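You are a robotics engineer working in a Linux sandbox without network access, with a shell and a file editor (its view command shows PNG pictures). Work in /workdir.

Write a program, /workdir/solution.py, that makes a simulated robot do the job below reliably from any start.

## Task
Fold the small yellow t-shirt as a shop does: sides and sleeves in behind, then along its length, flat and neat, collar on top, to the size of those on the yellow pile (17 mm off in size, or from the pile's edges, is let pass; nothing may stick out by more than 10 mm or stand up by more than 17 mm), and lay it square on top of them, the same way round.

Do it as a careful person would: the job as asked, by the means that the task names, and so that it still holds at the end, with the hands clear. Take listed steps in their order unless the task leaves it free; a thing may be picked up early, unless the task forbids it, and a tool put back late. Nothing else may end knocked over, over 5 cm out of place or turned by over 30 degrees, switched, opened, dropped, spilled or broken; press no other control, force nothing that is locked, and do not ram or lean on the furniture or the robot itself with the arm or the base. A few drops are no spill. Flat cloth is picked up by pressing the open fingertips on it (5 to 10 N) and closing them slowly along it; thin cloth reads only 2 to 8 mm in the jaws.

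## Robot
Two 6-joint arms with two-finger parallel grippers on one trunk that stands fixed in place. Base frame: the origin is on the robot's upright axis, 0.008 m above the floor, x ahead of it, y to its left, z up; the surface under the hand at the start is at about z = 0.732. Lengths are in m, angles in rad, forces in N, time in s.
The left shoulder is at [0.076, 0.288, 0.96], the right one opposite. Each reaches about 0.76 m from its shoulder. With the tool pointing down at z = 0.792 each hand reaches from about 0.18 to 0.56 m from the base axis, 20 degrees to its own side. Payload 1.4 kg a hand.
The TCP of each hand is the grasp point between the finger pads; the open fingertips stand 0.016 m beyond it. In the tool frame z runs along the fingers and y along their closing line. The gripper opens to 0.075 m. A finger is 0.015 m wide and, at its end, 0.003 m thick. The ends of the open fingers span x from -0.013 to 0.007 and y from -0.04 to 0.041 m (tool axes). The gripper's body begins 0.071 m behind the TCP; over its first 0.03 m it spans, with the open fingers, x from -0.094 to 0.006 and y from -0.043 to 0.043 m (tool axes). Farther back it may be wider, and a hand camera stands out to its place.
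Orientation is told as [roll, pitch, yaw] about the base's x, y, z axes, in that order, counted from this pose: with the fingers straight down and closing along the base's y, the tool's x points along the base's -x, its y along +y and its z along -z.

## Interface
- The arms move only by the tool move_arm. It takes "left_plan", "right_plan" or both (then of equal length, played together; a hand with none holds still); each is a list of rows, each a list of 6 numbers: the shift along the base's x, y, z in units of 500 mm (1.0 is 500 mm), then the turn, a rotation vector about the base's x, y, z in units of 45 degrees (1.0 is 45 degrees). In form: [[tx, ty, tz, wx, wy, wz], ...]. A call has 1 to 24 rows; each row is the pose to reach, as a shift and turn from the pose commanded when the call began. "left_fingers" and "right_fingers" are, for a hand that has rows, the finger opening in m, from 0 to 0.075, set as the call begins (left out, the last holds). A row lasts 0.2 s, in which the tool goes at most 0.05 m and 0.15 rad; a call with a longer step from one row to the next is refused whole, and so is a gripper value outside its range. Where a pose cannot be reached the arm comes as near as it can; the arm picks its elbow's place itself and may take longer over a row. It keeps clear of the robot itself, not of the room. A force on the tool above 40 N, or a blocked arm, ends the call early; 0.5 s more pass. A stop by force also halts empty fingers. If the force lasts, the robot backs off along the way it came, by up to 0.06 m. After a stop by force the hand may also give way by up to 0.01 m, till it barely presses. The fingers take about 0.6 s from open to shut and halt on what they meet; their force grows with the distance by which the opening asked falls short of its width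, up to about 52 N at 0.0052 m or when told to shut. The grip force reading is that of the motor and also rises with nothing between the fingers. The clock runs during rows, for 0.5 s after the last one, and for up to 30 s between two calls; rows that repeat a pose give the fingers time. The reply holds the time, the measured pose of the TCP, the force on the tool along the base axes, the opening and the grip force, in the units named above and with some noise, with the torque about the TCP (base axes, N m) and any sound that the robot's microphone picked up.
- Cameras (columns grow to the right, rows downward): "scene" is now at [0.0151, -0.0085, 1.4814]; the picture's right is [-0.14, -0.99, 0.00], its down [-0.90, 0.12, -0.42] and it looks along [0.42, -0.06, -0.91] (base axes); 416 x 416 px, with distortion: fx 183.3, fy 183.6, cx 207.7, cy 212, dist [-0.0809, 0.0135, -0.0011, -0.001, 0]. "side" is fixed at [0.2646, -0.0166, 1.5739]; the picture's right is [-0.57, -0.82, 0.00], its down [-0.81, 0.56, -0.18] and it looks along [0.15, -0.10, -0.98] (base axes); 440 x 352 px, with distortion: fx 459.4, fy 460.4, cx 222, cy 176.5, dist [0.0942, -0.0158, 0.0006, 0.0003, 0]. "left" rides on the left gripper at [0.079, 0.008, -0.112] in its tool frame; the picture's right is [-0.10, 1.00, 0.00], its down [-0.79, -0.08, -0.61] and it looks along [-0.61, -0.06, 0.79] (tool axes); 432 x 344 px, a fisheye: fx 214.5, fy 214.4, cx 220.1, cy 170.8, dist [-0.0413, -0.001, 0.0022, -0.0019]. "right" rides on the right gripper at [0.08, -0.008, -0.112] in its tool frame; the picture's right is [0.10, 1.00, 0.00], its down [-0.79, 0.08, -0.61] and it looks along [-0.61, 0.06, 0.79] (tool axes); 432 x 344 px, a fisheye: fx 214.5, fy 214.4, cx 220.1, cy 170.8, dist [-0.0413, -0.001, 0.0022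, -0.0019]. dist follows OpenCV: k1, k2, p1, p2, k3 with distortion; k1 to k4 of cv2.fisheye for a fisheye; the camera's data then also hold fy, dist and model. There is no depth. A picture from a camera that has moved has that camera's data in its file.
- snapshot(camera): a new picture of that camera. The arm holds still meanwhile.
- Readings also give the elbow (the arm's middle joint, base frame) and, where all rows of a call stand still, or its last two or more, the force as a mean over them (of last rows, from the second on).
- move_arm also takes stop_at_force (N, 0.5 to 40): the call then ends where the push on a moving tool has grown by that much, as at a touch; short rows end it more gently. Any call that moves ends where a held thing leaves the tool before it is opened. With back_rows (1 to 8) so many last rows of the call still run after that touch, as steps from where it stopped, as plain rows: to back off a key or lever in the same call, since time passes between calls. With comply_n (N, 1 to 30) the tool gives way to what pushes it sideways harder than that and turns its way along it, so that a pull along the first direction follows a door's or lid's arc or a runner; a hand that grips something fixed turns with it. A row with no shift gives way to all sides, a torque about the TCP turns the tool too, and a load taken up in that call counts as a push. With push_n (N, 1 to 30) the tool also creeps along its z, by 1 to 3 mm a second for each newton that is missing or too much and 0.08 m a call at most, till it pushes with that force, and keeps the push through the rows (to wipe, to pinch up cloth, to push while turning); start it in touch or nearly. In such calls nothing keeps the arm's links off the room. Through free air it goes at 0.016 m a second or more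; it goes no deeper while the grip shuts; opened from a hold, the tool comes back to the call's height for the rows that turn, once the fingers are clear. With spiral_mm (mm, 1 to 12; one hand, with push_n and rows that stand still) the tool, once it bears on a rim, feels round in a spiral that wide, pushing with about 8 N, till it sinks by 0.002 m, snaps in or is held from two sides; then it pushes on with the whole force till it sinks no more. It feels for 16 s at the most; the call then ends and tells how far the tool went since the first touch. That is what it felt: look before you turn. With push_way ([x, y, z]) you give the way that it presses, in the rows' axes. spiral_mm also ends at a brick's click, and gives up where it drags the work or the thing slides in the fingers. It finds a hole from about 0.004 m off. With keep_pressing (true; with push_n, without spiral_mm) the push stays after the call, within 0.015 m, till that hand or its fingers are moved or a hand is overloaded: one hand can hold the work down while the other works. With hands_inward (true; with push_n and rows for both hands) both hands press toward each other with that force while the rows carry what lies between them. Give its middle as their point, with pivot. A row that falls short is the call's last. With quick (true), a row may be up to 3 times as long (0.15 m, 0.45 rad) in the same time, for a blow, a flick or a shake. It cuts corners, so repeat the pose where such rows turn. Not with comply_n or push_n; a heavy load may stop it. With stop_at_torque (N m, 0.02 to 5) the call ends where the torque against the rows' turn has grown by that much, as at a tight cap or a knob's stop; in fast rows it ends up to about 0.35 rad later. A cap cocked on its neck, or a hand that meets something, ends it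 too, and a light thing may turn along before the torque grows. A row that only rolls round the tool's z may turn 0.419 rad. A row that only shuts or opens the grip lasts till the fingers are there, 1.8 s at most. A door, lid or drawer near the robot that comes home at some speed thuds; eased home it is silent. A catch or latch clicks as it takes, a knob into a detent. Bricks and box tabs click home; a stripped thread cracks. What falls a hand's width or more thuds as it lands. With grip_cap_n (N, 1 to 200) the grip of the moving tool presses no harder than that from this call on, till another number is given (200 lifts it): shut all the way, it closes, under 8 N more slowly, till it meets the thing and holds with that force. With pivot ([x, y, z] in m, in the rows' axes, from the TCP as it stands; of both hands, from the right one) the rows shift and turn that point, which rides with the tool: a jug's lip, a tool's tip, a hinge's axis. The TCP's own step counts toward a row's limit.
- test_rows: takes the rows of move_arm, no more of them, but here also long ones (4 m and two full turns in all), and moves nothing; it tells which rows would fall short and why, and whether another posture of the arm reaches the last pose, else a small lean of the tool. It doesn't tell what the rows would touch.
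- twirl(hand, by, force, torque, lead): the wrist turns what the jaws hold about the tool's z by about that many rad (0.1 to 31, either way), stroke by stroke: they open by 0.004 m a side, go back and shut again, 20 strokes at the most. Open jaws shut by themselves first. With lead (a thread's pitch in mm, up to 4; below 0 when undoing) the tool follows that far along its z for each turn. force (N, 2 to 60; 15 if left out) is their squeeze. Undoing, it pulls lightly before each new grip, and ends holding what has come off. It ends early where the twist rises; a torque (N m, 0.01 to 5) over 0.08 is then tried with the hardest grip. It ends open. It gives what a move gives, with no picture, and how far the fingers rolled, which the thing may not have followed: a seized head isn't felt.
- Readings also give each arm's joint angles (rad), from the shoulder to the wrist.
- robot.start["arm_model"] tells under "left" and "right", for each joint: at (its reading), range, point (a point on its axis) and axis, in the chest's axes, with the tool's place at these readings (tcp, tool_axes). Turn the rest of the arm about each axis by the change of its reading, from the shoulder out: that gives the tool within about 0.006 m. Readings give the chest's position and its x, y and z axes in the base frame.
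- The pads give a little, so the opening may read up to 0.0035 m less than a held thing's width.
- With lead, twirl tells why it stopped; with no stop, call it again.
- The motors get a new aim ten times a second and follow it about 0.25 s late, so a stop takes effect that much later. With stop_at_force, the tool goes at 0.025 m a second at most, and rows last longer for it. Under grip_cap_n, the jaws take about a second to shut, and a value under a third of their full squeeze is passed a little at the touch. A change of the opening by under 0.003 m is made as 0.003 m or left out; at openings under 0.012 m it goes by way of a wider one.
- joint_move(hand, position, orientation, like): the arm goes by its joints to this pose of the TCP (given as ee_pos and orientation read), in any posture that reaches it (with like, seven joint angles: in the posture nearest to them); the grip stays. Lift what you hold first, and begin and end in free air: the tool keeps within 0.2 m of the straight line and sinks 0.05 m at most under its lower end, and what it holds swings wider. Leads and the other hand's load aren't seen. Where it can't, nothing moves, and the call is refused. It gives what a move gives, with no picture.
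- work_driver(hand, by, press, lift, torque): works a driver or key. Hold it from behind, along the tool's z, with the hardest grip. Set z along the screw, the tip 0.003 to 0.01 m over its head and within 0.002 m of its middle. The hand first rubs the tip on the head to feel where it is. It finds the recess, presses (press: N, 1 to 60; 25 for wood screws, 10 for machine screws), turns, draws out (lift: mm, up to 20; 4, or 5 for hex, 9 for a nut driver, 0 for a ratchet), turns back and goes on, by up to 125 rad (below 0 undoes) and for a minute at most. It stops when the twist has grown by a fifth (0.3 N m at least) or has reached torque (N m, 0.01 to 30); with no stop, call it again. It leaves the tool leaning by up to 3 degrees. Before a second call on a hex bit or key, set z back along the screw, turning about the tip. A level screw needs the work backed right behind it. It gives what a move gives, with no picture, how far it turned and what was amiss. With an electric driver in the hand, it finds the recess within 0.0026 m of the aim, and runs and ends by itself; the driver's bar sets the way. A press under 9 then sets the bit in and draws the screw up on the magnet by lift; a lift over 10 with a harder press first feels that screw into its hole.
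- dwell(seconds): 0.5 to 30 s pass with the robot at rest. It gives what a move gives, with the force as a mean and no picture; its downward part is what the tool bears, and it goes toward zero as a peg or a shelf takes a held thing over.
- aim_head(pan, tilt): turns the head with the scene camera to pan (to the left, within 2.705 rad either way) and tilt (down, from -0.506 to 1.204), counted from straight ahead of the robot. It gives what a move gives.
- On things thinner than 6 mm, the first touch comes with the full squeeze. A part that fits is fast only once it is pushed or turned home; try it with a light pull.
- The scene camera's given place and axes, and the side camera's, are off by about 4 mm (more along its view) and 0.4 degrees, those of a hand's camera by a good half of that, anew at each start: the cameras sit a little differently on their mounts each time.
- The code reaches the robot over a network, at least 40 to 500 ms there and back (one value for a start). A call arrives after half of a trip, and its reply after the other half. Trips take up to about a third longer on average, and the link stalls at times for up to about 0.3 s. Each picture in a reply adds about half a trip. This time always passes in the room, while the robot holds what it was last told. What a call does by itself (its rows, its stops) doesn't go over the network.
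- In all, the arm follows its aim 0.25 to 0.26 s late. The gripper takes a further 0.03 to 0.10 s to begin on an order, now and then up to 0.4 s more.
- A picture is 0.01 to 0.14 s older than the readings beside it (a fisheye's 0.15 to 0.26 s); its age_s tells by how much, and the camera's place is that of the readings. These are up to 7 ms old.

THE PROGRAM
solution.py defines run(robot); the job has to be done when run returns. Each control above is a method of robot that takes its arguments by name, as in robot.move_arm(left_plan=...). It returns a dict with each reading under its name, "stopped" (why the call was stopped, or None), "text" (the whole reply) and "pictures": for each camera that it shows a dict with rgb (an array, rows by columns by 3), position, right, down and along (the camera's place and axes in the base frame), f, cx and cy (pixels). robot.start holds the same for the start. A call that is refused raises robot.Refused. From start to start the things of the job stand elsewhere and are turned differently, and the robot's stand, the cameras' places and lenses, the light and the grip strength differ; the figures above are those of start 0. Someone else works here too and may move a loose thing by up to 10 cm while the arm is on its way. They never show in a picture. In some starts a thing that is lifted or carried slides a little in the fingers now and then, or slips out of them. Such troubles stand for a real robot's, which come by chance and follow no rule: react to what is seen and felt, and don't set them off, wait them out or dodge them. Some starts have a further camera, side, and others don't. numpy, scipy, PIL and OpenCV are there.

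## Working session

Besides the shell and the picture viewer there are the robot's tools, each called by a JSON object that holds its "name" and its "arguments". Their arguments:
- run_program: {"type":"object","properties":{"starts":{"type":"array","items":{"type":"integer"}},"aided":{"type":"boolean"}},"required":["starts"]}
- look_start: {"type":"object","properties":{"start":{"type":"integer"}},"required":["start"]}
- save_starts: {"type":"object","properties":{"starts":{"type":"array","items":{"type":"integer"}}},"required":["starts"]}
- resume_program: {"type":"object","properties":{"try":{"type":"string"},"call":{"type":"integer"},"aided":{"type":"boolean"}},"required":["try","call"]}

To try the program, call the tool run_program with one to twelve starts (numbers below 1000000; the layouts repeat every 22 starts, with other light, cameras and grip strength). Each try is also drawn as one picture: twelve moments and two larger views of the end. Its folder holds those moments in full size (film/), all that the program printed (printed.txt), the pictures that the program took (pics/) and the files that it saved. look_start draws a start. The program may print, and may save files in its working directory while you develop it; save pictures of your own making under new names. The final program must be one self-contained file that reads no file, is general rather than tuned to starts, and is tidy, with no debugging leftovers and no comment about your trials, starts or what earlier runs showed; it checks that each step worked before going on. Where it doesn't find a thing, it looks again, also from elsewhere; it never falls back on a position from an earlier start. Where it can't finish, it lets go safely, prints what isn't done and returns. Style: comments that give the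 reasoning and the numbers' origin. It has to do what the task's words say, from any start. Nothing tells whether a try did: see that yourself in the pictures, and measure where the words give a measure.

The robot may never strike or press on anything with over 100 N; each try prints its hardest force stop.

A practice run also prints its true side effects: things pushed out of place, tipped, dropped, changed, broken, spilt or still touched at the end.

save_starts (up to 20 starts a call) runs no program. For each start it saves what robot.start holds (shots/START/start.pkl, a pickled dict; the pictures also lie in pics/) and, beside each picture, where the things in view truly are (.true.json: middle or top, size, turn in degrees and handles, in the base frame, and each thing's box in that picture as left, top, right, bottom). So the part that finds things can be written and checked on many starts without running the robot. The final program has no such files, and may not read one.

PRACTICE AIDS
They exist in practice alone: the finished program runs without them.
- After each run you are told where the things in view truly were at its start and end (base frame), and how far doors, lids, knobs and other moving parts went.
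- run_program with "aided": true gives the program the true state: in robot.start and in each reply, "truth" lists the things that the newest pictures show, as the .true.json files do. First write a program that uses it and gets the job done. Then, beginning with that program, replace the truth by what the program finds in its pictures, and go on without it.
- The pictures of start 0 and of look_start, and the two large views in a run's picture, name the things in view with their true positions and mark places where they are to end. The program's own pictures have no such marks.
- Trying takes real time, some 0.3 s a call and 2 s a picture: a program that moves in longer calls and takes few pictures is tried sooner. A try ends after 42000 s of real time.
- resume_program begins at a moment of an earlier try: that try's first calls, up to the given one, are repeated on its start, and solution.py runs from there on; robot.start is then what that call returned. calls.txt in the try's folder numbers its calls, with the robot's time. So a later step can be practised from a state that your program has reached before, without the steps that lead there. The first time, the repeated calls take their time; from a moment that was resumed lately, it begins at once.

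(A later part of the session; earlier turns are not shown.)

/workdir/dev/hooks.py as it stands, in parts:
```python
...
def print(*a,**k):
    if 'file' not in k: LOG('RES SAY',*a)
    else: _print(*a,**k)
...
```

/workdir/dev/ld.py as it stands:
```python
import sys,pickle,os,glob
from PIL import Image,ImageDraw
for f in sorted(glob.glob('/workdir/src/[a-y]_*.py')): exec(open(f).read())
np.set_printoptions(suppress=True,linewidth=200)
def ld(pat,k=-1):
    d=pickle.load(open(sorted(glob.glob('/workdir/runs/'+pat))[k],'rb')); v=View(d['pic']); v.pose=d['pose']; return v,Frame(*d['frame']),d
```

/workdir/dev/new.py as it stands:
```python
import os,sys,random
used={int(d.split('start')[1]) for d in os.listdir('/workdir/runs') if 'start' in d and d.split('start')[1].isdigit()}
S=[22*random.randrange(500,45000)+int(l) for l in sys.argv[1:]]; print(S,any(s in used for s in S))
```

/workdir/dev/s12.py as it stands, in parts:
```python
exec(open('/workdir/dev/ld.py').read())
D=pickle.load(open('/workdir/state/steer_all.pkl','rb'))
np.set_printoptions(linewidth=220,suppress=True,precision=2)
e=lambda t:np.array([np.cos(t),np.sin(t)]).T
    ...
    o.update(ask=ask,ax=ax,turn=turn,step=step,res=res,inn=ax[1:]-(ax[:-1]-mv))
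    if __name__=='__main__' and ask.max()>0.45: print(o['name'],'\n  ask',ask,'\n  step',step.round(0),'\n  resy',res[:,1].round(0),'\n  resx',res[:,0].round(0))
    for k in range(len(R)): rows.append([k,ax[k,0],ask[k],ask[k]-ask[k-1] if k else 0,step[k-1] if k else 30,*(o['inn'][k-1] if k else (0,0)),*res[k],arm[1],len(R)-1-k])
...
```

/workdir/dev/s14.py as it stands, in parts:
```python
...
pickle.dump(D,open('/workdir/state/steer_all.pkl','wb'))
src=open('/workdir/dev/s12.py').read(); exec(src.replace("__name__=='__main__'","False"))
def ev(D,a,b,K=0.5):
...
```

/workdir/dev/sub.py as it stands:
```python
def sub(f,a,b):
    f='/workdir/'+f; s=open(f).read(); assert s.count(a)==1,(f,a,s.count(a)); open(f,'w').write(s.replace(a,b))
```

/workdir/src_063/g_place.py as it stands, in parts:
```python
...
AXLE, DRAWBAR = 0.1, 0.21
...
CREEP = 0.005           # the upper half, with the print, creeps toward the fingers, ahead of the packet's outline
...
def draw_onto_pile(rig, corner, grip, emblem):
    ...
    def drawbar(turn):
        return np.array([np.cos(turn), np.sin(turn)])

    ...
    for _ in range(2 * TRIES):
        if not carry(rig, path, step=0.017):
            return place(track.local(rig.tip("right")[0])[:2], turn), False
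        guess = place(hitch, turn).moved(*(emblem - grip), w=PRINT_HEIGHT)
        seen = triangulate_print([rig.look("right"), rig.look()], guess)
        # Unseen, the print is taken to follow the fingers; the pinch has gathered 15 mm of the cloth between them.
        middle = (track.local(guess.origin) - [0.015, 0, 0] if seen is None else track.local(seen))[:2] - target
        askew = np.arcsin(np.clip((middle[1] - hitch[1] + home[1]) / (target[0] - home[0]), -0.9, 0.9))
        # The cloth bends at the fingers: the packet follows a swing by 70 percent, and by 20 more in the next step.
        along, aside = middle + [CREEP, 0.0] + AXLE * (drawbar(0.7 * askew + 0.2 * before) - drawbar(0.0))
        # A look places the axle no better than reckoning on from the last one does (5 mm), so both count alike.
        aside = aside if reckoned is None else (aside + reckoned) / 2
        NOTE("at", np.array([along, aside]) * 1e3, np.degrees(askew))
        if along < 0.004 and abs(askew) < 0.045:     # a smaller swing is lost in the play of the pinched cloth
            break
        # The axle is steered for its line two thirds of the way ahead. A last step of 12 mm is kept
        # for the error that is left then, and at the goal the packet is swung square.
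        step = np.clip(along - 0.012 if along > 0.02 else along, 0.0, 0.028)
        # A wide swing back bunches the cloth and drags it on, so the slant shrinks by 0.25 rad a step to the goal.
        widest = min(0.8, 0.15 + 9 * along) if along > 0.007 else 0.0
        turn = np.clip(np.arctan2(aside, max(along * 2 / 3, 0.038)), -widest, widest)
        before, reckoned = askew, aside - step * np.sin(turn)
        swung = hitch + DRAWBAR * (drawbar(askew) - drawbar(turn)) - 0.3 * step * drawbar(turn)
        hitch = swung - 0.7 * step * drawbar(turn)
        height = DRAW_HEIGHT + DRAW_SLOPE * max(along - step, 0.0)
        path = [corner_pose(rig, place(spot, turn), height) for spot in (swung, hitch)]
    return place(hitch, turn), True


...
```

View /tmp/a.png

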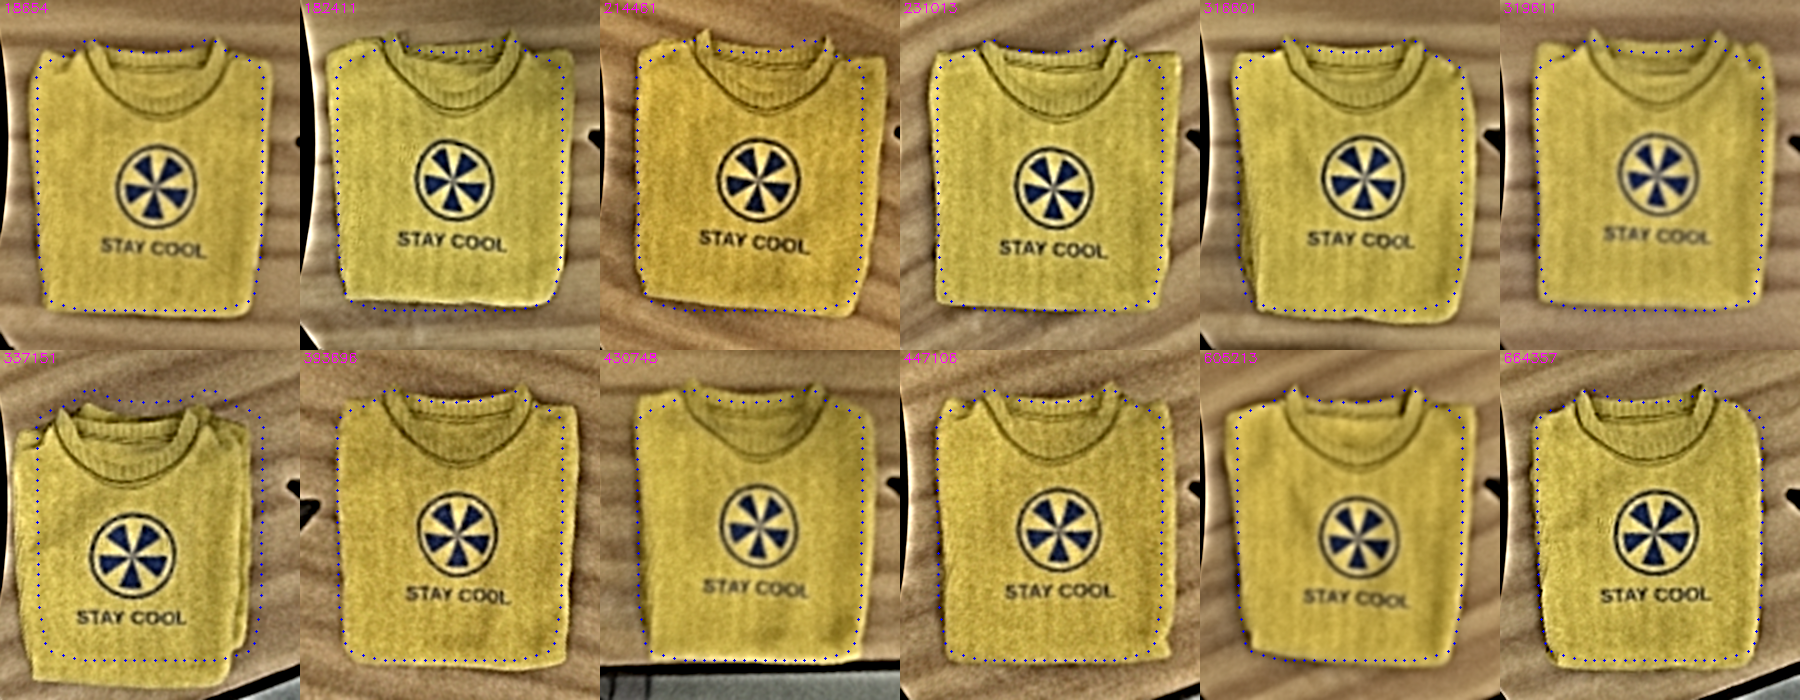

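View /tmp/c.png

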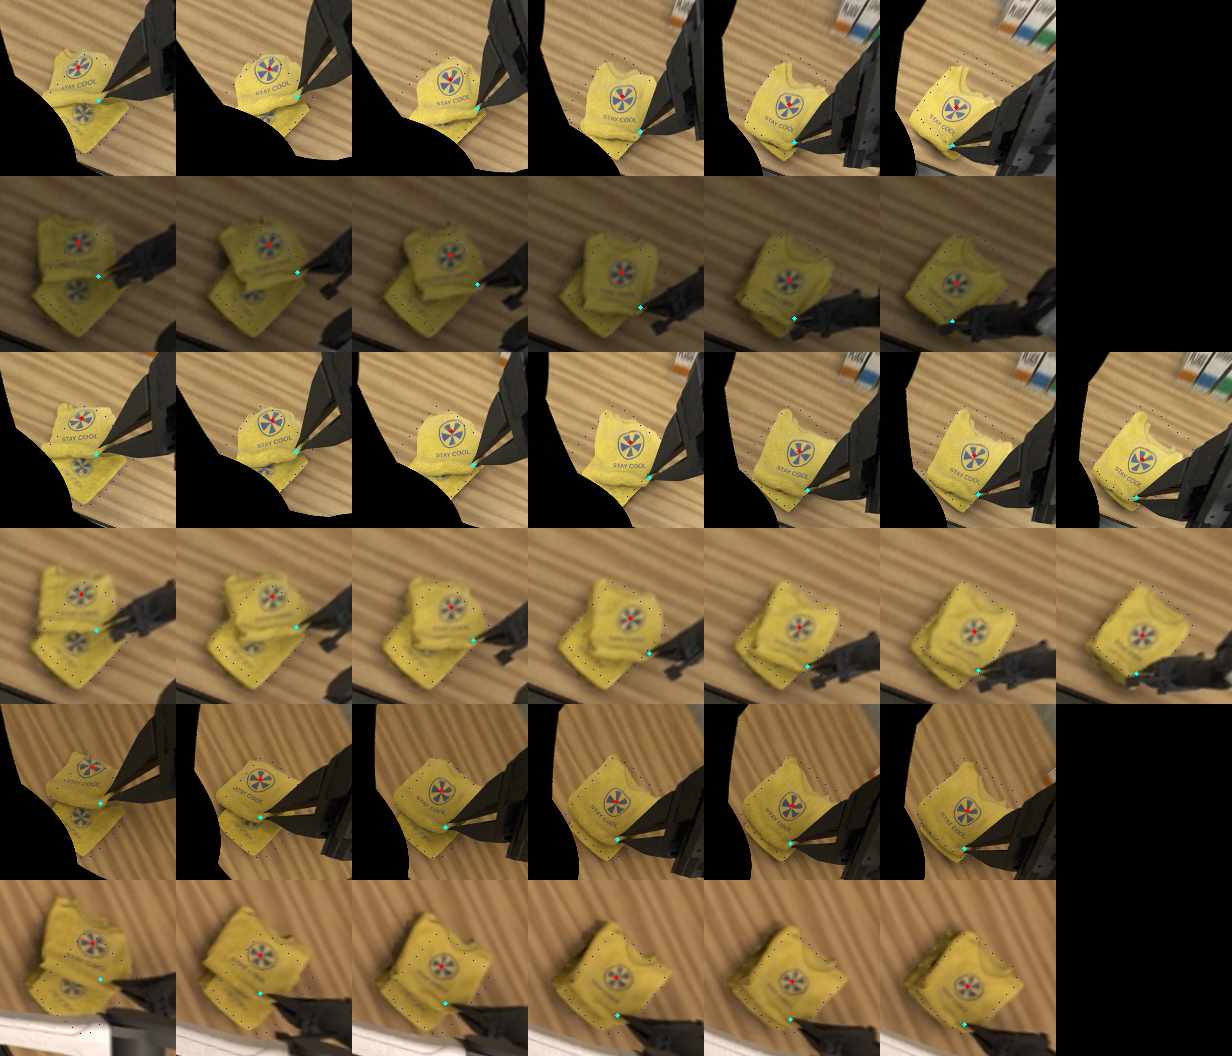

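```bash
cd /workdir && cat > dev/s15.py <<'EOF'
exec(open('/workdir/dev/ld.py').read())
import glob
D=sum((pickle.load(open(f,'rb')) for f in sorted(glob.glob('/tmp/steer_0*.pkl'))),[])
pickle.dump(D,open('/workdir/state/steer_all.pkl','wb'))
src=open('/workdir/dev/s12.py').read(); exec(src.replace("__name__=='__main__'","False"))
def feats(ax,ask,prev,turn,step,a0,first):
    s=step/28; hang=np.clip(ax[0]/100,0,1)
    return [s,s*hang,s*hang*ax[1]/50,s*(a0-30)/30,s*np.sin(turn),turn-ask,np.clip(turn-ask,-.06,.06),prev*s,first*1.0,abs(turn-ask),np.cos(turn)-np.cos(ask)]
names='s s*hang s*hang*y s*a0 s*turn swing play prevswing first |swing| dcos'.split()
F,Y,I=[],[],[]
for i,o in enumerate(D):
    for k in range(len(o['step'])):
        prev=o['turn'][k-1]-o['ask'][k-1] if k else 0
        F.append(feats(o['ax'][k],o['ask'][k],prev,o['turn'][k],o['step'][k],o['ax'][0,1],k==0)); Y.append(o['inn'][k]); I.append(i)
F,Y,I=map(np.array,(F,Y,I))
C=np.linalg.lstsq(F,Y,rcond=None)[0]; Rz=Y-F@C
se=np.sqrt(np.diag(np.linalg.inv(F.T@F)))[:,None]*Rz.std(0)
if __name__=='__main__':
    print(Y.std(0),Rz.std(0))
    for n,c,s in zip(names,C,se): print('%10s  x %6.1f±%.1f  y %6.1f±%.1f'%(n,c[0],s[0],c[1],s[1]))
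for i,o in enumerate(D): o['noise']=Rz[I==i]; o['end']=o['fin'][3:5]-o['rows'][-1,4:6]
def sim(o,n,a=.7,b=.2,K=.5,kk=2/3,c=38,top=.8,w0=.15,w1=9,shift=0,bias=0,creep=5,sat=9,trace=False):
    ax=o['ax'][0]-[0,shift]; ask=o['ask'][0]+shift/190; before=0; reck=None; prev=0; back=0; top_=0
    for k in range(8):
        m=ax-[5,0]-100*(e(ask)-e(0)); eff=ask-np.clip(ask-a*ask-b*before,-sat,sat)
        along,aside=m+[creep,-bias]+100*(e(eff)-e(0)); aside=aside if reck is None else reck+K*(aside-reck)
        if trace: print('   ',ax.round(0),round(ask,2),round(aside))
        if along<4 and abs(ask)<.045: break
        step=np.clip(along-12 if along>20 else along,0,28); w=min(top,w0+w1*along/1e3)*(along>7)
        turn=np.clip(np.arctan2(aside,max(kk*along,c)),-w,w); before,reck=ask,aside-step*np.sin(turn)
        inn=np.array(feats(ax,ask,prev,turn,step,o['ax'][0,1],k==0))@C+(n['noise'][k] if k<len(n['noise']) and (n['step'][k]>5)==(step>5) else 0)
        prev=turn-ask; back=max(back,-prev); top_=max(top_,turn); ax=ax-step*e(turn)+inn; ask=np.arcsin(np.clip(np.sin(turn)+inn[1]/212,-.9,.9))
    return (*(ax-[5,0]-100*(e(ask)-e(0))+n['end']),back,k)
if __name__=='__main__':
  good=[o for o in D if not o['name'].startswith(('060','061'))]
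  hi=np.array([o['ax'][0,1]>50 for o in D])
  for kw in [{},dict(bias=2),dict(bias=2,shift=10),dict(bias=2,kk=.5,top=1,w1=11),dict(bias=2,kk=.5,top=1,w1=11,sat=.08),dict(bias=4,kk=.5,top=1,w1=11,a=.8),dict(bias=4,kk=.4,top=1,w1=11,a=.8),dict(bias=4,kk=.5,top=1,w1=11,a=.8,shift=10),dict(bias=4,kk=.5,top=.9,w1=11,a=.8,shift=10),dict(bias=4,kk=.5,top=.9,w1=11,a=.8,shift=20),dict(bias=4,a=.8,shift=20),dict(bias=3,kk=.5,top=.9,w1=11,a=.8,shift=10,c=28),dict(bias=3,kk=.5,top=.9,w1=11,a=.8,shift=10,c=28,K=.7)]:
    rng=np.random.default_rng(0)
    X=np.array([[sim(o,n,**kw) for n in [o]+[good[j] for j in rng.integers(len(good),size=10)]] for o in D])
    j=[o['name'] for o in D].index('064_start337151')
    print('x %.1f±%.1f y %.1f±%.1f p99 %.0f | hi: x %.1f y %.1f±%.1f back %.2f | lo y %.1f±%.1f back %.2f | 337151 %s'%(X[...,0].mean(),X[...,0].std(),X[...,1].mean(),X[...,1].std(),np.percentile(np.hypot(X[...,0],X[...,1]),99),X[hi,:,0].mean(),X[hi,:,1].mean(),X[hi,:,1].std(),X[hi,:,2].mean(),X[~hi,:,1].mean(),X[~hi,:,1].std(),X[~hi,:,2].mean(),X[j,0,:2].round()),kw)
EOF
python3 dev/s15.py
```

```text
[2.54 5.11] [2.01 3.92]
         s  x    2.4±0.5  y    3.6±1.0
    s*hang  x   -0.2±0.8  y    5.8±1.6
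  s*hang*y  x   -4.2±1.5  y   -8.3±2.9
      s*a0  x    1.9±0.4  y    8.9±0.8
    s*turn  x    1.2±1.9  y  -29.0±3.8
     swing  x    1.0±2.0  y   30.2±3.9
      play  x    3.5±3.7  y   -2.3±7.1
 prevswing  x    4.6±1.4  y    4.5±2.8
     first  x    2.5±0.5  y   -0.8±1.0
   |swing|  x   -8.0±1.0  y    3.1±2.0
      dcos  x   -9.3±4.6  y   19.0±9.1
x 0.2±3.0 y -0.7±4.4 p99 13 | hi: x -1.2 y 4.5±4.6 back 0.25 | lo y -1.6±3.7 back 0.14 | 337151 [-2. 23.] {}
x 0.2±3.0 y 1.6±4.4 p99 13 | hi: x -1.2 y 6.7±4.5 back 0.24 | lo y 0.7±3.7 back 0.15 | 337151 [-2. 23.] {'bias': 2}
x -0.5±2.8 y 4.3±4.4 p99 16 | hi: x -1.3 y 8.9±4.2 back 0.24 | lo y 3.5±3.9 back 0.29 | 337151 [-2. 19.] {'bias': 2, 'shift': 10}
x 0.3±3.0 y 1.8±4.1 p99 14 | hi: x -0.9 y 6.1±4.2 back 0.25 | lo y 1.0±3.6 back 0.16 | 337151 [-3. 10.] {'bias': 2, 'kk': 0.5, 'top': 1, 'w1': 11}
x 0.5±3.0 y 1.2±3.8 p99 13 | hi: x -0.3 y 3.7±4.5 back 0.32 | lo y 0.8±3.5 back 0.17 | 337151 [-3.  4.] {'bias': 2, 'kk': 0.5, 'top': 1, 'w1': 11, 'sat': 0.08}
x 0.7±3.1 y 1.7±3.6 p99 14 | hi: x 0.0 y 3.2±4.6 back 0.27 | lo y 1.5±3.3 back 0.17 | 337151 [ 1. 11.] {'bias': 4, 'kk': 0.5, 'top': 1, 'w1': 11, 'a': 0.8}
x 0.8±3.1 y 1.6±3.7 p99 14 | hi: x 0.2 y 3.2±4.6 back 0.28 | lo y 1.3±3.4 back 0.24 | 337151 [ 1. 11.] {'bias': 4, 'kk': 0.4, 'top': 1, 'w1': 11, 'a': 0.8}
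x 0.1±2.8 y 4.4±3.9 p99 16 | hi: x -0.3 y 5.7±3.8 back 0.25 | lo y 4.1±3.9 back 0.27 | 337151 [ 1. 11.] {'bias': 4, 'kk': 0.5, 'top': 1, 'w1': 11, 'a': 0.8, 'shift': 10}
x 0.1±2.8 y 4.4±3.9 p99 16 | hi: x -0.3 y 5.7±3.8 back 0.25 | lo y 4.1±3.9 back 0.27 | 337151 [ 1. 11.] {'bias': 4, 'kk': 0.5, 'top': 0.9, 'w1': 11, 'a': 0.8, 'shift': 10}
x -1.0±2.7 y 8.1±3.7 p99 16 | hi: x -0.7 y 8.7±3.6 back 0.23 | lo y 8.0±3.7 back 0.49 | 337151 [ 1. 12.] {'bias': 4, 'kk': 0.5, 'top': 0.9, 'w1': 11, 'a': 0.8, 'shift': 20}
x -0.7±2.6 y 7.8±3.9 p99 16 | hi: x -0.8 y 8.8±3.8 back 0.26 | lo y 7.6±3.8 back 0.47 | 337151 [ 1. 19.] {'bias': 4, 'a': 0.8, 'shift': 20}
x -0.1±2.9 y 2.1±3.9 p99 15 | hi: x 0.1 y 1.9±4.4 back 0.28 | lo y 2.2±3.8 back 0.26 | 337151 [1. 4.] {'bias': 3, 'kk': 0.5, 'top': 0.9, 'w1': 11, 'a': 0.8, 'shift': 10, 'c': 28}
x -1.5±3.2 y 2.3±4.0 p99 16 | hi: x -0.1 y 0.8±4.0 back 0.29 | lo y 2.6±4.0 back 0.30 | 337151 [1. 4.] {'bias': 3, 'kk': 0.5, 'top': 0.9, 'w1': 11, 'a': 0.8, 'shift': 10, 'c': 28, 'K': 0.7}
```

```bash
cd /workdir && python3 - <<'EOF'
import re
s=open('dev/s15.py').read()
a=s.index("  for kw in ["); b=s.index("]:\n    rng")
L=[dict(kk=kk,top=top,w1=w1,sat=sat,c=c,bias=bias,a=a_) for kk,top,w1,sat,c,bias,a_ in [(.5,.9,11,.08,38,0,.7),(.5,.9,11,.08,30,0,.7),(.6,.9,11,.08,30,0,.7),(.6,.95,11,.08,38,0,.7),(2/3,.95,11,.08,38,0,.7),(.5,.95,9,.08,38,0,.7),(.5,.95,11,.1,38,0,.7),(.5,.95,11,9,30,0,.7),(.5,.95,11,9,30,0,.75),(.5,.95,11,9,30,2,.8),(.5,.95,11,9,30,3,.8),(.5,.95,11,9,34,2,.8)]]
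exec(s[:a]+"  for kw in "+repr(L)+s[b+1:].replace("for n,c,s in zip(names,C,se): print","pass#"))
EOF
```

```text
[2.54 5.11] [2.01 3.92]
         s  x    2.4±0.5  y    3.6±1.0
    s*hang  x   -0.2±0.8  y    5.8±1.6
  s*hang*y  x   -4.2±1.5  y   -8.3±2.9
      s*a0  x    1.9±0.4  y    8.9±0.8
    s*turn  x    1.2±1.9  y  -29.0±3.8
     swing  x    1.0±2.0  y   30.2±3.9
      play  x    3.5±3.7  y   -2.3±7.1
 prevswing  x    4.6±1.4  y    4.5±2.8
     first  x    2.5±0.5  y   -0.8±1.0
   |swing|  x   -8.0±1.0  y    3.1±2.0
      dcos  x   -9.3±4.6  y   19.0±9.1
x 0.5±3.0 y -1.1±3.8 p99 11 | hi: x -0.4 y 1.8±4.4 back 0.33 | lo y -1.6±3.5 back 0.17 | 337151 [-3.  8.] {'kk': 0.5, 'top': 0.9, 'w1': 11, 'sat': 0.08, 'c': 38, 'bias': 0, 'a': 0.7}
x 0.5±3.0 y -1.7±3.6 p99 11 | hi: x 0.0 y -0.2±4.8 back 0.35 | lo y -1.9±3.3 back 0.17 | 337151 [-3.  8.] {'kk': 0.5, 'top': 0.9, 'w1': 11, 'sat': 0.08, 'c': 30, 'bias': 0, 'a': 0.7}
x 0.5±3.1 y -1.9±3.5 p99 10 | hi: x -0.0 y -0.0±4.4 back 0.36 | lo y -2.2±3.3 back 0.16 | 337151 [-3.  8.] {'kk': 0.6, 'top': 0.9, 'w1': 11, 'sat': 0.08, 'c': 30, 'bias': 0, 'a': 0.7}
x 0.4±3.0 y -1.2±4.0 p99 11 | hi: x -0.6 y 1.9±4.5 back 0.27 | lo y -1.7±3.6 back 0.15 | 337151 [-3.  6.] {'kk': 0.6, 'top': 0.95, 'w1': 11, 'sat': 0.08, 'c': 38, 'bias': 0, 'a': 0.7}
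x 0.3±3.0 y -1.1±4.0 p99 11 | hi: x -0.9 y 2.3±4.5 back 0.27 | lo y -1.7±3.6 back 0.14 | 337151 [-3.  8.] {'kk': 0.6666666666666666, 'top': 0.95, 'w1': 11, 'sat': 0.08, 'c': 38, 'bias': 0, 'a': 0.7}
x 0.5±3.0 y -1.0±3.9 p99 11 | hi: x -0.4 y 2.0±4.8 back 0.32 | lo y -1.6±3.5 back 0.17 | 337151 [-2. 22.] {'kk': 0.5, 'top': 0.95, 'w1': 9, 'sat': 0.08, 'c': 38, 'bias': 0, 'a': 0.7}
x 0.5±3.0 y -0.8±4.0 p99 12 | hi: x -0.5 y 2.3±4.4 back 0.30 | lo y -1.4±3.6 back 0.16 | 337151 [-3.  4.] {'kk': 0.5, 'top': 0.95, 'w1': 11, 'sat': 0.1, 'c': 38, 'bias': 0, 'a': 0.7}
x 0.3±3.0 y -1.3±3.8 p99 11 | hi: x -0.8 y 1.7±4.7 back 0.33 | lo y -1.8±3.3 back 0.16 | 337151 [-3.  7.] {'kk': 0.5, 'top': 0.95, 'w1': 11, 'sat': 9, 'c': 30, 'bias': 0, 'a': 0.7}
x 0.6±3.1 y -2.5±3.5 p99 11 | hi: x -0.1 y -0.9±4.5 back 0.35 | lo y -2.8±3.2 back 0.17 | 337151 [-1.  6.] {'kk': 0.5, 'top': 0.95, 'w1': 11, 'sat': 9, 'c': 30, 'bias': 0, 'a': 0.75}
x 0.8±3.1 y -1.3±3.5 p99 11 | hi: x 0.3 y -1.1±4.5 back 0.35 | lo y -1.4±3.3 back 0.17 | 337151 [ 1. 10.] {'kk': 0.5, 'top': 0.95, 'w1': 11, 'sat': 9, 'c': 30, 'bias': 2, 'a': 0.8}
x 0.8±3.1 y -0.1±3.5 p99 12 | hi: x 0.4 y 0.0±4.5 back 0.34 | lo y -0.1±3.2 back 0.17 | 337151 [ 1. 10.] {'kk': 0.5, 'top': 0.95, 'w1': 11, 'sat': 9, 'c': 30, 'bias': 3, 'a': 0.8}
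x 0.8±3.1 y -1.0±3.5 p99 11 | hi: x 0.3 y -0.2±4.6 back 0.29 | lo y -1.2±3.2 back 0.17 | 337151 [ 1. 10.] {'kk': 0.5, 'top': 0.95, 'w1': 11, 'sat': 9, 'c': 34, 'bias': 2, 'a': 0.8}
```

```bash
cd /workdir && python3 - <<'EOF'
exec(open('dev/sub.py').read())
f='src/g_place.py'
sub(f,"""        # The cloth bends at the fingers: the packet follows a swing by 70 percent, and by 20 more in the next step.
        along, aside = middle + [CREEP, 0.0] + AXLE * (drawbar(0.7 * askew + 0.2 * before) - drawbar(0.0))
""","""        # The cloth bends at the fingers: by a fifth of the last swing, and by 0.03 rad under the pull alone.
        along, aside = middle + [CREEP, 0.0] + AXLE * (drawbar(askew - 0.2 * (askew - before) - 0.03) - drawbar(0.0))
""")
sub(f,"""        # The axle is steered for its line two thirds of the way ahead. A last step of 12 mm is kept
        # for the error that is left then, and at the goal the packet is swung square.
""","""        # The axle is steered for its line half of the way ahead, as the pile's edge keeps pushing it aside.
        # A last step of 12 mm is kept for the error that is left then, and at the goal the packet is swung square.
""")
sub(f,"so the slant shrinks by 0.25 rad a step","so the slant shrinks by 0.3 rad a step")
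sub(f,"min(0.8, 0.15 + 9 * along)","min(0.95, 0.15 + 11 * along)")
sub(f,"max(along * 2 / 3, 0.038)","max(along / 2, 0.034)")
EOF
dev/final.sh; python3 dev/new.py 1 6 1 4 1 5 1 14 1 13 1 17
```

```text
 1513 10399 78344 solution.py
[826211, 906252, 821635, 982062, 513943, 925391, 823637, 684676, 813385, 750763, 113235, 292683] False
```

```bash
cd /workdir && python3 - <<'EOF'
exec(open('dev/sub.py').read())
sub('src/g_place.py',"half of the way ahead, as the pile's edge keeps pushing it aside.","half of the way ahead, as it drifts aside while it hangs off the pile.")
EOF
dev/final.sh
```

```text
 1513 10401 78349 solution.py
```

{"name": "run_program", "arguments": {"starts": [826211,906252,821635,982062,513943,925391,823637,684676,813385,750763,113235,292683]}}

```text
start 826211: the program ran to its end; ended at 338 s after 206 calls; force stops 0; side effects: none; picture: runs/065_start826211/film.png
truly, at the start (base frame, m): small yellow t-shirt middle [0.501, 0.154, 0.751], its own corners (two of the hem, then the upper outer ends) [[0.296, -0.044, 0.75], [0.248, 0.285, 0.751], [0.578, 0.42, 0.751], [0.651, -0.079, 0.751]], the middle of its top edge [0.702, 0.183, 0.75], 100% lying open; folded yellow t-shirt middle [0.5, -0.231, 0.78], turned -101.0 degrees; folded yellow t-shirt middle [0.508, -0.226, 0.759], turned -104.0 degrees
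truly, at the end (base frame, m): small yellow t-shirt middle [0.492, -0.227, 0.802], its own corners (two of the hem, then the upper outer ends) [[0.58, -0.225, 0.799], [0.555, -0.271, 0.795], [0.54, -0.191, 0.799], [0.537, -0.265, 0.805]], the middle of its top edge [0.607, -0.255, 0.792], 29% lying open
The shirt measures 184 x 222 mm, those of the pile 181 x 218 mm; its edges are within 4 mm of theirs.
Done.

start 906252: the program ran to its end; ended at 397 s after 212 calls; force stops 0; side effects: none; picture: runs/065_start906252/film.png
truly, at the start (base frame, m): small yellow t-shirt middle [0.57, 0.146, 0.747], its own corners (two of the hem, then the upper outer ends) [[0.367, -0.055, 0.747], [0.315, 0.274, 0.747], [0.643, 0.413, 0.748], [0.722, -0.085, 0.748]], the middle of its top edge [0.77, 0.178, 0.747], 100% lying open; folded yellow t-shirt middle [0.572, -0.308, 0.776], turned -70.0 degrees
truly, at the end (base frame, m): small yellow t-shirt middle [0.549, -0.311, 0.799], its own corners (two of the hem, then the upper outer ends) [[0.607, -0.255, 0.792], [0.629, -0.319, 0.792], [0.56, -0.286, 0.791], [0.611, -0.339, 0.808]], the middle of its top edge [0.657, -0.277, 0.788], 27% lying open
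The shirt measures 180 x 221 mm, those of the pile 181 x 218 mm; its edges are within 14 mm of theirs.
Done.

start 821635: the program ran to its end; ended at 359 s after 216 calls; force stops 0; side effects: none; picture: runs/065_start821635/film.png
truly, at the start (base frame, m): small yellow t-shirt middle [0.501, 0.154, 0.734], its own corners (two of the hem, then the upper outer ends) [[0.296, -0.044, 0.734], [0.248, 0.285, 0.734], [0.578, 0.42, 0.735], [0.651, -0.079, 0.735]], the middle of its top edge [0.702, 0.183, 0.734], 100% lying open; folded yellow t-shirt middle [0.5, -0.231, 0.763], turned -101.0 degrees; folded yellow t-shirt middle [0.508, -0.226, 0.742], turned -104.0 degrees
truly, at the end (base frame, m): small yellow t-shirt middle [0.487, -0.224, 0.786], its own corners (two of the hem, then the upper outer ends) [[0.576, -0.223, 0.78], [0.566, -0.248, 0.787], [0.489, -0.221, 0.779], [0.521, -0.28, 0.794]], the middle of its top edge [0.595, -0.245, 0.775], 27% lying open
The shirt measures 179 x 217 mm, those of the pile 181 x 218 mm; its edges are within 7 mm of theirs.
Done.

start 982062: the program ran to its end; ended at 284 s after 176 calls; force stops 0; side effects: none; picture: runs/065_start982062/film.png
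truly, at the start (base frame, m): small yellow t-shirt middle [0.431, -0.02, 0.749], its own corners (two of the hem, then the upper outer ends) [[0.196, -0.182, 0.749], [0.203, 0.151, 0.749], [0.55, 0.229, 0.749], [0.54, -0.275, 0.75]], the middle of its top edge [0.634, -0.025, 0.749], 100% lying open; folded yellow t-shirt middle [0.369, -0.49, 0.778], turned -87.0 degrees; folded yellow t-shirt middle [0.381, -0.483, 0.757], turned -90.0 degrees
truly, at the end (base frame, m): small yellow t-shirt middle [0.359, -0.49, 0.8], its own corners (two of the hem, then the upper outer ends) [[0.43, -0.462, 0.794], [0.428, -0.529, 0.793], [0.389, -0.452, 0.798], [0.412, -0.521, 0.807]], the middle of its top edge [0.475, -0.492, 0.79], 28% lying open; folded yellow t-shirt middle [0.369, -0.491, 0.778], turned -87.0 degrees; folded yellow t-shirt middle [0.381, -0.483, 0.757], turned -90.0 degrees
The shirt measures 184 x 221 mm, those of the pile 181 x 218 mm; its edges are within 4 mm of theirs.
Done.

start 513943: the program ran to its end; ended at 367 s after 210 calls; force stops 0; side effects: none; picture: runs/065_start513943/film.png
truly, at the start (base frame, m): small yellow t-shirt middle [0.501, 0.154, 0.737], its own corners (two of the hem, then the upper outer ends) [[0.296, -0.044, 0.736], [0.248, 0.285, 0.737], [0.578, 0.42, 0.737], [0.651, -0.079, 0.737]], the middle of its top edge [0.702, 0.183, 0.736], 100% lying open; folded yellow t-shirt middle [0.5, -0.231, 0.766], turned -101.0 degrees; folded yellow t-shirt middle [0.508, -0.226, 0.744], turned -104.0 degrees
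truly, at the end (base frame, m): small yellow t-shirt middle [0.496, -0.227, 0.788], its own corners (two of the hem, then the upper outer ends) [[0.591, -0.243, 0.782], [0.577, -0.271, 0.782], [0.479, -0.237, 0.784], [0.523, -0.266, 0.801]], the middle of its top edge [0.598, -0.26, 0.789], 27% lying open
The upper half came out too long; laying it over again.
The shirt measures 187 x 213 mm, those of the pile 181 x 218 mm; its edges are within 13 mm of theirs.
Done.

start 925391: the program ran to its end; ended at 308 s after 178 calls; force stops 0; side effects: none; picture: runs/065_start925391/film.png
truly, at the start (base frame, m): small yellow t-shirt middle [0.449, -0.039, 0.735], its own corners (two of the hem, then the upper outer ends) [[0.208, -0.193, 0.735], [0.226, 0.139, 0.735], [0.576, 0.207, 0.736], [0.55, -0.297, 0.736]], the middle of its top edge [0.651, -0.05, 0.735], 100% lying open; folded yellow t-shirt middle [0.436, -0.504, 0.764], turned -74.0 degrees; folded yellow t-shirt middle [0.446, -0.493, 0.743], turned -77.0 degrees
truly, at the end (base frame, m): small yellow t-shirt middle [0.424, -0.511, 0.788], its own corners (two of the hem, then the upper outer ends) [[0.481, -0.443, 0.781], [0.504, -0.529, 0.779], [0.426, -0.505, 0.78], [0.487, -0.524, 0.795]], the middle of its top edge [0.536, -0.483, 0.776], 29% lying open; folded yellow t-shirt middle [0.436, -0.504, 0.764], turned -74.0 degrees; folded yellow t-shirt middle [0.446, -0.493, 0.743], turned -77.0 degrees
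The shirt measures 189 x 222 mm, those of the pile 181 x 218 mm; its edges are within 11 mm of theirs.
Done.

start 823637: the program ran to its end; ended at 409 s after 218 calls; force stops 0; side effects: none; picture: runs/065_start823637/film.png
truly, at the start (base frame, m): small yellow t-shirt middle [0.501, 0.154, 0.749], its own corners (two of the hem, then the upper outer ends) [[0.296, -0.044, 0.748], [0.248, 0.285, 0.749], [0.578, 0.42, 0.749], [0.651, -0.079, 0.749]], the middle of its top edge [0.702, 0.183, 0.748], 100% lying open; folded yellow t-shirt middle [0.5, -0.231, 0.778], turned -101.0 degrees; folded yellow t-shirt middle [0.508, -0.226, 0.757], turned -104.0 degrees
truly, at the end (base frame, m): small yellow t-shirt middle [0.491, -0.227, 0.8], its own corners (two of the hem, then the upper outer ends) [[0.575, -0.244, 0.796], [0.558, -0.274, 0.793], [0.537, -0.192, 0.797], [0.536, -0.272, 0.806]], the middle of its top edge [0.604, -0.252, 0.79], 28% lying open
The shirt measures 180 x 221 mm, those of the pile 181 x 218 mm; its edges are within 3 mm of theirs.
Done.

start 684676: the program ran to its end; ended at 357 s after 203 calls; force stops 0; side effects: none; picture: runs/065_start684676/film.png
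truly, at the start (base frame, m): small yellow t-shirt middle [0.523, -0.033, 0.734], its own corners (two of the hem, then the upper outer ends) [[0.318, -0.232, 0.733], [0.269, 0.098, 0.734], [0.599, 0.233, 0.735], [0.673, -0.266, 0.734]], the middle of its top edge [0.723, -0.003, 0.733], 100% lying open; folded yellow t-shirt middle [0.543, -0.463, 0.763], turned -81.0 degrees; folded yellow t-shirt middle [0.554, -0.451, 0.742], turned -84.0 degrees
truly, at the end (base frame, m): small yellow t-shirt middle [0.524, -0.458, 0.785], its own corners (two of the hem, then the upper outer ends) [[0.582, -0.398, 0.779], [0.601, -0.459, 0.779], [0.553, -0.407, 0.783], [0.592, -0.498, 0.793]], the middle of its top edge [0.64, -0.439, 0.775], 28% lying open
The shirt measures 178 x 224 mm, those of the pile 181 x 218 mm; its edges are within 12 mm of theirs.
Done.

start 813385: the program ran to its end; ended at 383 s after 205 calls; force stops 0; side effects: none; picture: runs/065_start813385/film.png
truly, at the start (base frame, m): small yellow t-shirt middle [0.501, 0.154, 0.734], its own corners (two of the hem, then the upper outer ends) [[0.296, -0.044, 0.733], [0.248, 0.285, 0.734], [0.578, 0.42, 0.734], [0.651, -0.079, 0.734]], the middle of its top edge [0.702, 0.183, 0.733], 100% lying open; folded yellow t-shirt middle [0.5, -0.231, 0.763], turned -101.0 degrees; folded yellow t-shirt middle [0.508, -0.226, 0.741], turned -104.0 degrees
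truly, at the end (base frame, m): small yellow t-shirt middle [0.496, -0.23, 0.785], its own corners (two of the hem, then the upper outer ends) [[0.581, -0.245, 0.783], [0.562, -0.26, 0.778], [0.533, -0.196, 0.782], [0.54, -0.27, 0.793]], the middle of its top edge [0.613, -0.255, 0.773], 28% lying open
The shirt measures 180 x 222 mm, those of the pile 181 x 218 mm; its edges are within 8 mm of theirs.
Done.

start 750763: the program ran to its end; ended at 373 s after 199 calls; force stops 0; side effects: none; picture: runs/065_start750763/film.png
truly, at the start (base frame, m): small yellow t-shirt middle [0.483, -0.062, 0.745], its own corners (two of the hem, then the upper outer ends) [[0.211, -0.15, 0.744], [0.313, 0.167, 0.745], [0.669, 0.144, 0.745], [0.515, -0.337, 0.745]], the middle of its top edge [0.676, -0.124, 0.744], 100% lying open; folded yellow t-shirt middle [0.396, -0.555, 0.774], turned -128.0 degrees; folded yellow t-shirt middle [0.405, -0.553, 0.752], turned -131.0 degrees
truly, at the end (base frame, m): small yellow t-shirt middle [0.391, -0.555, 0.797], its own corners (two of the hem, then the upper outer ends) [[0.486, -0.576, 0.79], [0.411, -0.648, 0.789], [0.435, -0.542, 0.801], [0.403, -0.61, 0.803]], the middle of its top edge [0.474, -0.623, 0.792], 27% lying open; folded yellow t-shirt middle [0.396, -0.555, 0.774], turned -128.0 degrees; folded yellow t-shirt middle [0.405, -0.553, 0.752], turned -131.0 degrees
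The shirt measures 181 x 215 mm, those of the pile 181 x 218 mm; its edges are within 6 mm of theirs.
Done.

start 113235: the program ran to its end; ended at 356 s after 205 calls; force stops 0; side effects: none; picture: runs/065_start113235/film.png
truly, at the start (base frame, m): small yellow t-shirt middle [0.501, 0.154, 0.75], its own corners (two of the hem, then the upper outer ends) [[0.296, -0.044, 0.75], [0.248, 0.285, 0.75], [0.578, 0.42, 0.751], [0.651, -0.079, 0.751]], the middle of its top edge [0.702, 0.183, 0.749], 100% lying open; folded yellow t-shirt middle [0.5, -0.231, 0.779], turned -101.0 degrees; folded yellow t-shirt middle [0.508, -0.226, 0.758], turned -104.0 degrees
truly, at the end (base frame, m): small yellow t-shirt middle [0.488, -0.224, 0.801], its own corners (two of the hem, then the upper outer ends) [[0.569, -0.224, 0.797], [0.545, -0.262, 0.794], [0.508, -0.204, 0.797], [0.529, -0.277, 0.804]], the middle of its top edge [0.607, -0.245, 0.791], 29% lying open
The shirt measures 181 x 226 mm, those of the pile 181 x 218 mm; its edges are within 8 mm of theirs.
Done.

start 292683: the program ran to its end; ended at 368 s after 204 calls; force stops 0; side effects: none; picture: runs/065_start292683/film.png
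truly, at the start (base frame, m): small yellow t-shirt middle [0.464, 0.092, 0.74], its own corners (two of the hem, then the upper outer ends) [[0.219, -0.055, 0.739], [0.247, 0.277, 0.74], [0.6, 0.333, 0.74], [0.557, -0.17, 0.74]], the middle of its top edge [0.666, 0.074, 0.739], 100% lying open; folded yellow t-shirt middle [0.488, -0.368, 0.769], turned -89.0 degrees; folded yellow t-shirt middle [0.498, -0.367, 0.747], turned -91.0 degrees
truly, at the end (base frame, m): small yellow t-shirt middle [0.482, -0.362, 0.791], its own corners (two of the hem, then the upper outer ends) [[0.562, -0.332, 0.785], [0.561, -0.388, 0.786], [0.481, -0.346, 0.784], [0.531, -0.383, 0.792]], the middle of its top edge [0.598, -0.366, 0.781], 29% lying open
The shirt measures 183 x 222 mm, those of the pile 181 x 218 mm; its edges are within 7 mm of theirs.
Done.
```

```bash
cd /workdir && cmp solution.py runs/065_start826211/solution.py && echo same && rm -rf src_065 && cp -r src src_065 && cp solution.py solution_065.py && python3 dev/clean.py 065 | grep -v '^packet'; python3 dev/steer.py 065; cp /tmp/steer.pkl /tmp/steer_065.pkl; python3 dev/new.py 0 2 3 7 8 9 10 11 12 15 16 18;  python3 dev/new.py 19 20 21 6 14 5 4 9 7 13 1 17
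```

```text
same
113235 pile [ 501 -230  788] -100.9 | du  -1 dv   2 yaw  1.8 | size 226 x 172/189 (before 225 x 164/190 slant 0.17 emb [1 6]) emb [-5 -1] off 8
292683 pile [ 491 -364  776] -88.5 | du   3 dv   4 yaw -1.0 | size 222 x 176/191 (before 226 x 181/193 slant 0.42 emb [ 0 -3]) emb [-4 -5] off 7
513943 pile [ 502 -228  775] -101.2 | du   4 dv   1 yaw -4.3 | size 213 x 177/196 (before 214 x 180/195 slant 0.30 emb [-10   0]) emb [-14  -2] off 13
684676 pile [ 547 -463  773] -80.3 | du  -7 dv   4 yaw  1.2 | size 224 x 168/188 (before 227 x 171/184 slant 0.40 emb [-3 -1]) emb [-7 -3] off 12
750763 pile [ 399 -555  782] -128.3 | du   3 dv  -2 yaw -0.8 | size 215 x 170/193 (before 219 x 168/193 slant 0.49 emb [-7  1]) emb [-9 -1] off 6
813385 pile [ 500 -228  771] -100.9 | du   6 dv  -1 yaw  0.4 | size 222 x 173/187 (before 219 x 168/187 slant 0.44 emb [1 2]) emb [-4 -3] off 8
821635 pile [ 503 -228  774] -100.9 | du  -6 dv   3 yaw -0.1 | size 217 x 169/190 (before 218 x 172/188 slant 0.47 emb [-5  3]) emb [-10  -1] off 7
823637 pile [ 502 -229  788] -100.8 | du  -1 dv   1 yaw -0.4 | size 221 x 167/193 (before 219 x 172/190 slant 0.42 emb [2 2]) emb [-5 -2] off 3
826211 pile [ 501 -226  789] -100.8 | du   2 dv   1 yaw -0.3 | size 222 x 171/196 (before 224 x 177/196 slant 0.37 emb [ 2 -4]) emb [-4 -8] off 4
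906252 pile [ 575 -308  787] -69.5 | du -10 dv   2 yaw -1.0 | size 221 x 168/192 (before 225 x 175/192 slant 0.40 emb [-3 -4]) emb [-8 -5] off 14
925391 pile [ 438 -504  771] -74.0 | du  -4 dv  -6 yaw  0.7 | size 222 x 179/198 (before 228 x 181/197 slant 0.44 emb [-5 -4]) emb [-6 -6] off 11
982062 pile [ 368 -492  786] -86.9 | du  -0 dv  -2 yaw  0.4 | size 221 x 174/195 (before 223 x 173/192 slant 0.47 emb [0 1]) emb [-5 -2] off 5
065_start113235  93:-30/ 17 102:-114/-39  76:-95/-47  37:-39/-25   8: 13/  1  -2: 14/  4  -5: -2/  1 | emb  -8   1  0.2 out   1   3  1.8 y0 4.7
065_start292683  95:-31/  9  92:-96/-40  59:-64/-31  23:-24/-13   7:  1/ -2  -4:  6/  1 | emb   1   2 -3.7 out   5   1 -1.0 y0 -4.5
065_start513943  92:-31/  9  83:-99/-37  57:-83/-37  22:-40/-19   8:-14/ -9  -4:  2/ -1 | emb  -1  -1 -6.1 out   3  -2 -4.3 y0 -5.9
065_start684676 100:-31/  2  80:-68/-25  49:-53/-27  14: -9/  1   1:-26/ -7 -10: 11/ 12 | emb  -5   9 -0.8 out  -2   8  1.2 y0 -5.3
065_start750763 101:-41/ -3  79:-66/-25  48:-57/-26  14:-20/-10  -4: -8/ -4  -7:  1/  1 | emb  -2  -3 -3.4 out   1  -3 -0.8 y0 -1.7
065_start813385  94:-37/ 16  97:-113/-31  70:-114/-45  33:-85/-39   5:-25/-15  -5: -6/ -7 | emb  -4  -5 -2.9 out   3  -5  0.4 y0 -3.9
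065_start821635  88:-39/ 15  93:-118/-42  66:-106/-45  28:-58/-26  10:-26/-10  -3:-22/ -6 -10:  9/ 11 | emb -10   7 -4.4 out  -3   6 -0.1 y0 -3.9
065_start823637  91:-38/ 21 102:-121/-34  81:-120/-50  41:-83/-40   6:-17/ -6  -2:-18/ -5  -9:  4/  5 | emb  -8   4 -3.0 out   0   2 -0.4 y0 -0.9
065_start826211  94:-34/ 17 101:-115/-30  73:-115/-46  35:-88/-40   5:-23/-12  -4:-16/ -7  -9:  1/  1 | emb  -5   0 -4.7 out   2  -1 -0.3 y0 -3.8
065_start906252  98:-32/  2  81:-70/-27  47:-53/-24  14:-24/ -5  -3:-29/ -5 -12: 14/ 16 | emb -11  11 -1.1 out  -6   8 -1.0 y0 -1.7
065_start925391  98:-33/ -7  73:-35/ -9  45:-44/-18  14:-17/ -7  -4:-11/ -5  -8:  5/ -0 | emb -10  -3 -4.3 out  -7  -2  0.7 y0 -3.8
065_start982062  97:-40/  2  82:-82/-27  52:-71/-32  17:-28/-15   6: -3/ -5  -5: 14/  5  -7: -2/  2 | emb  -7  -0 -1.5 out  -2  -1  0.4 y0 -3.0
[922460, 762544, 743647, 685857, 886938, 437391, 340856, 139997, 151240, 207277, 535408, 582204] False
[741507, 182950, 977701, 466890, 670552, 46865, 843000, 122439, 85059, 892597, 319573, 315827] False
```

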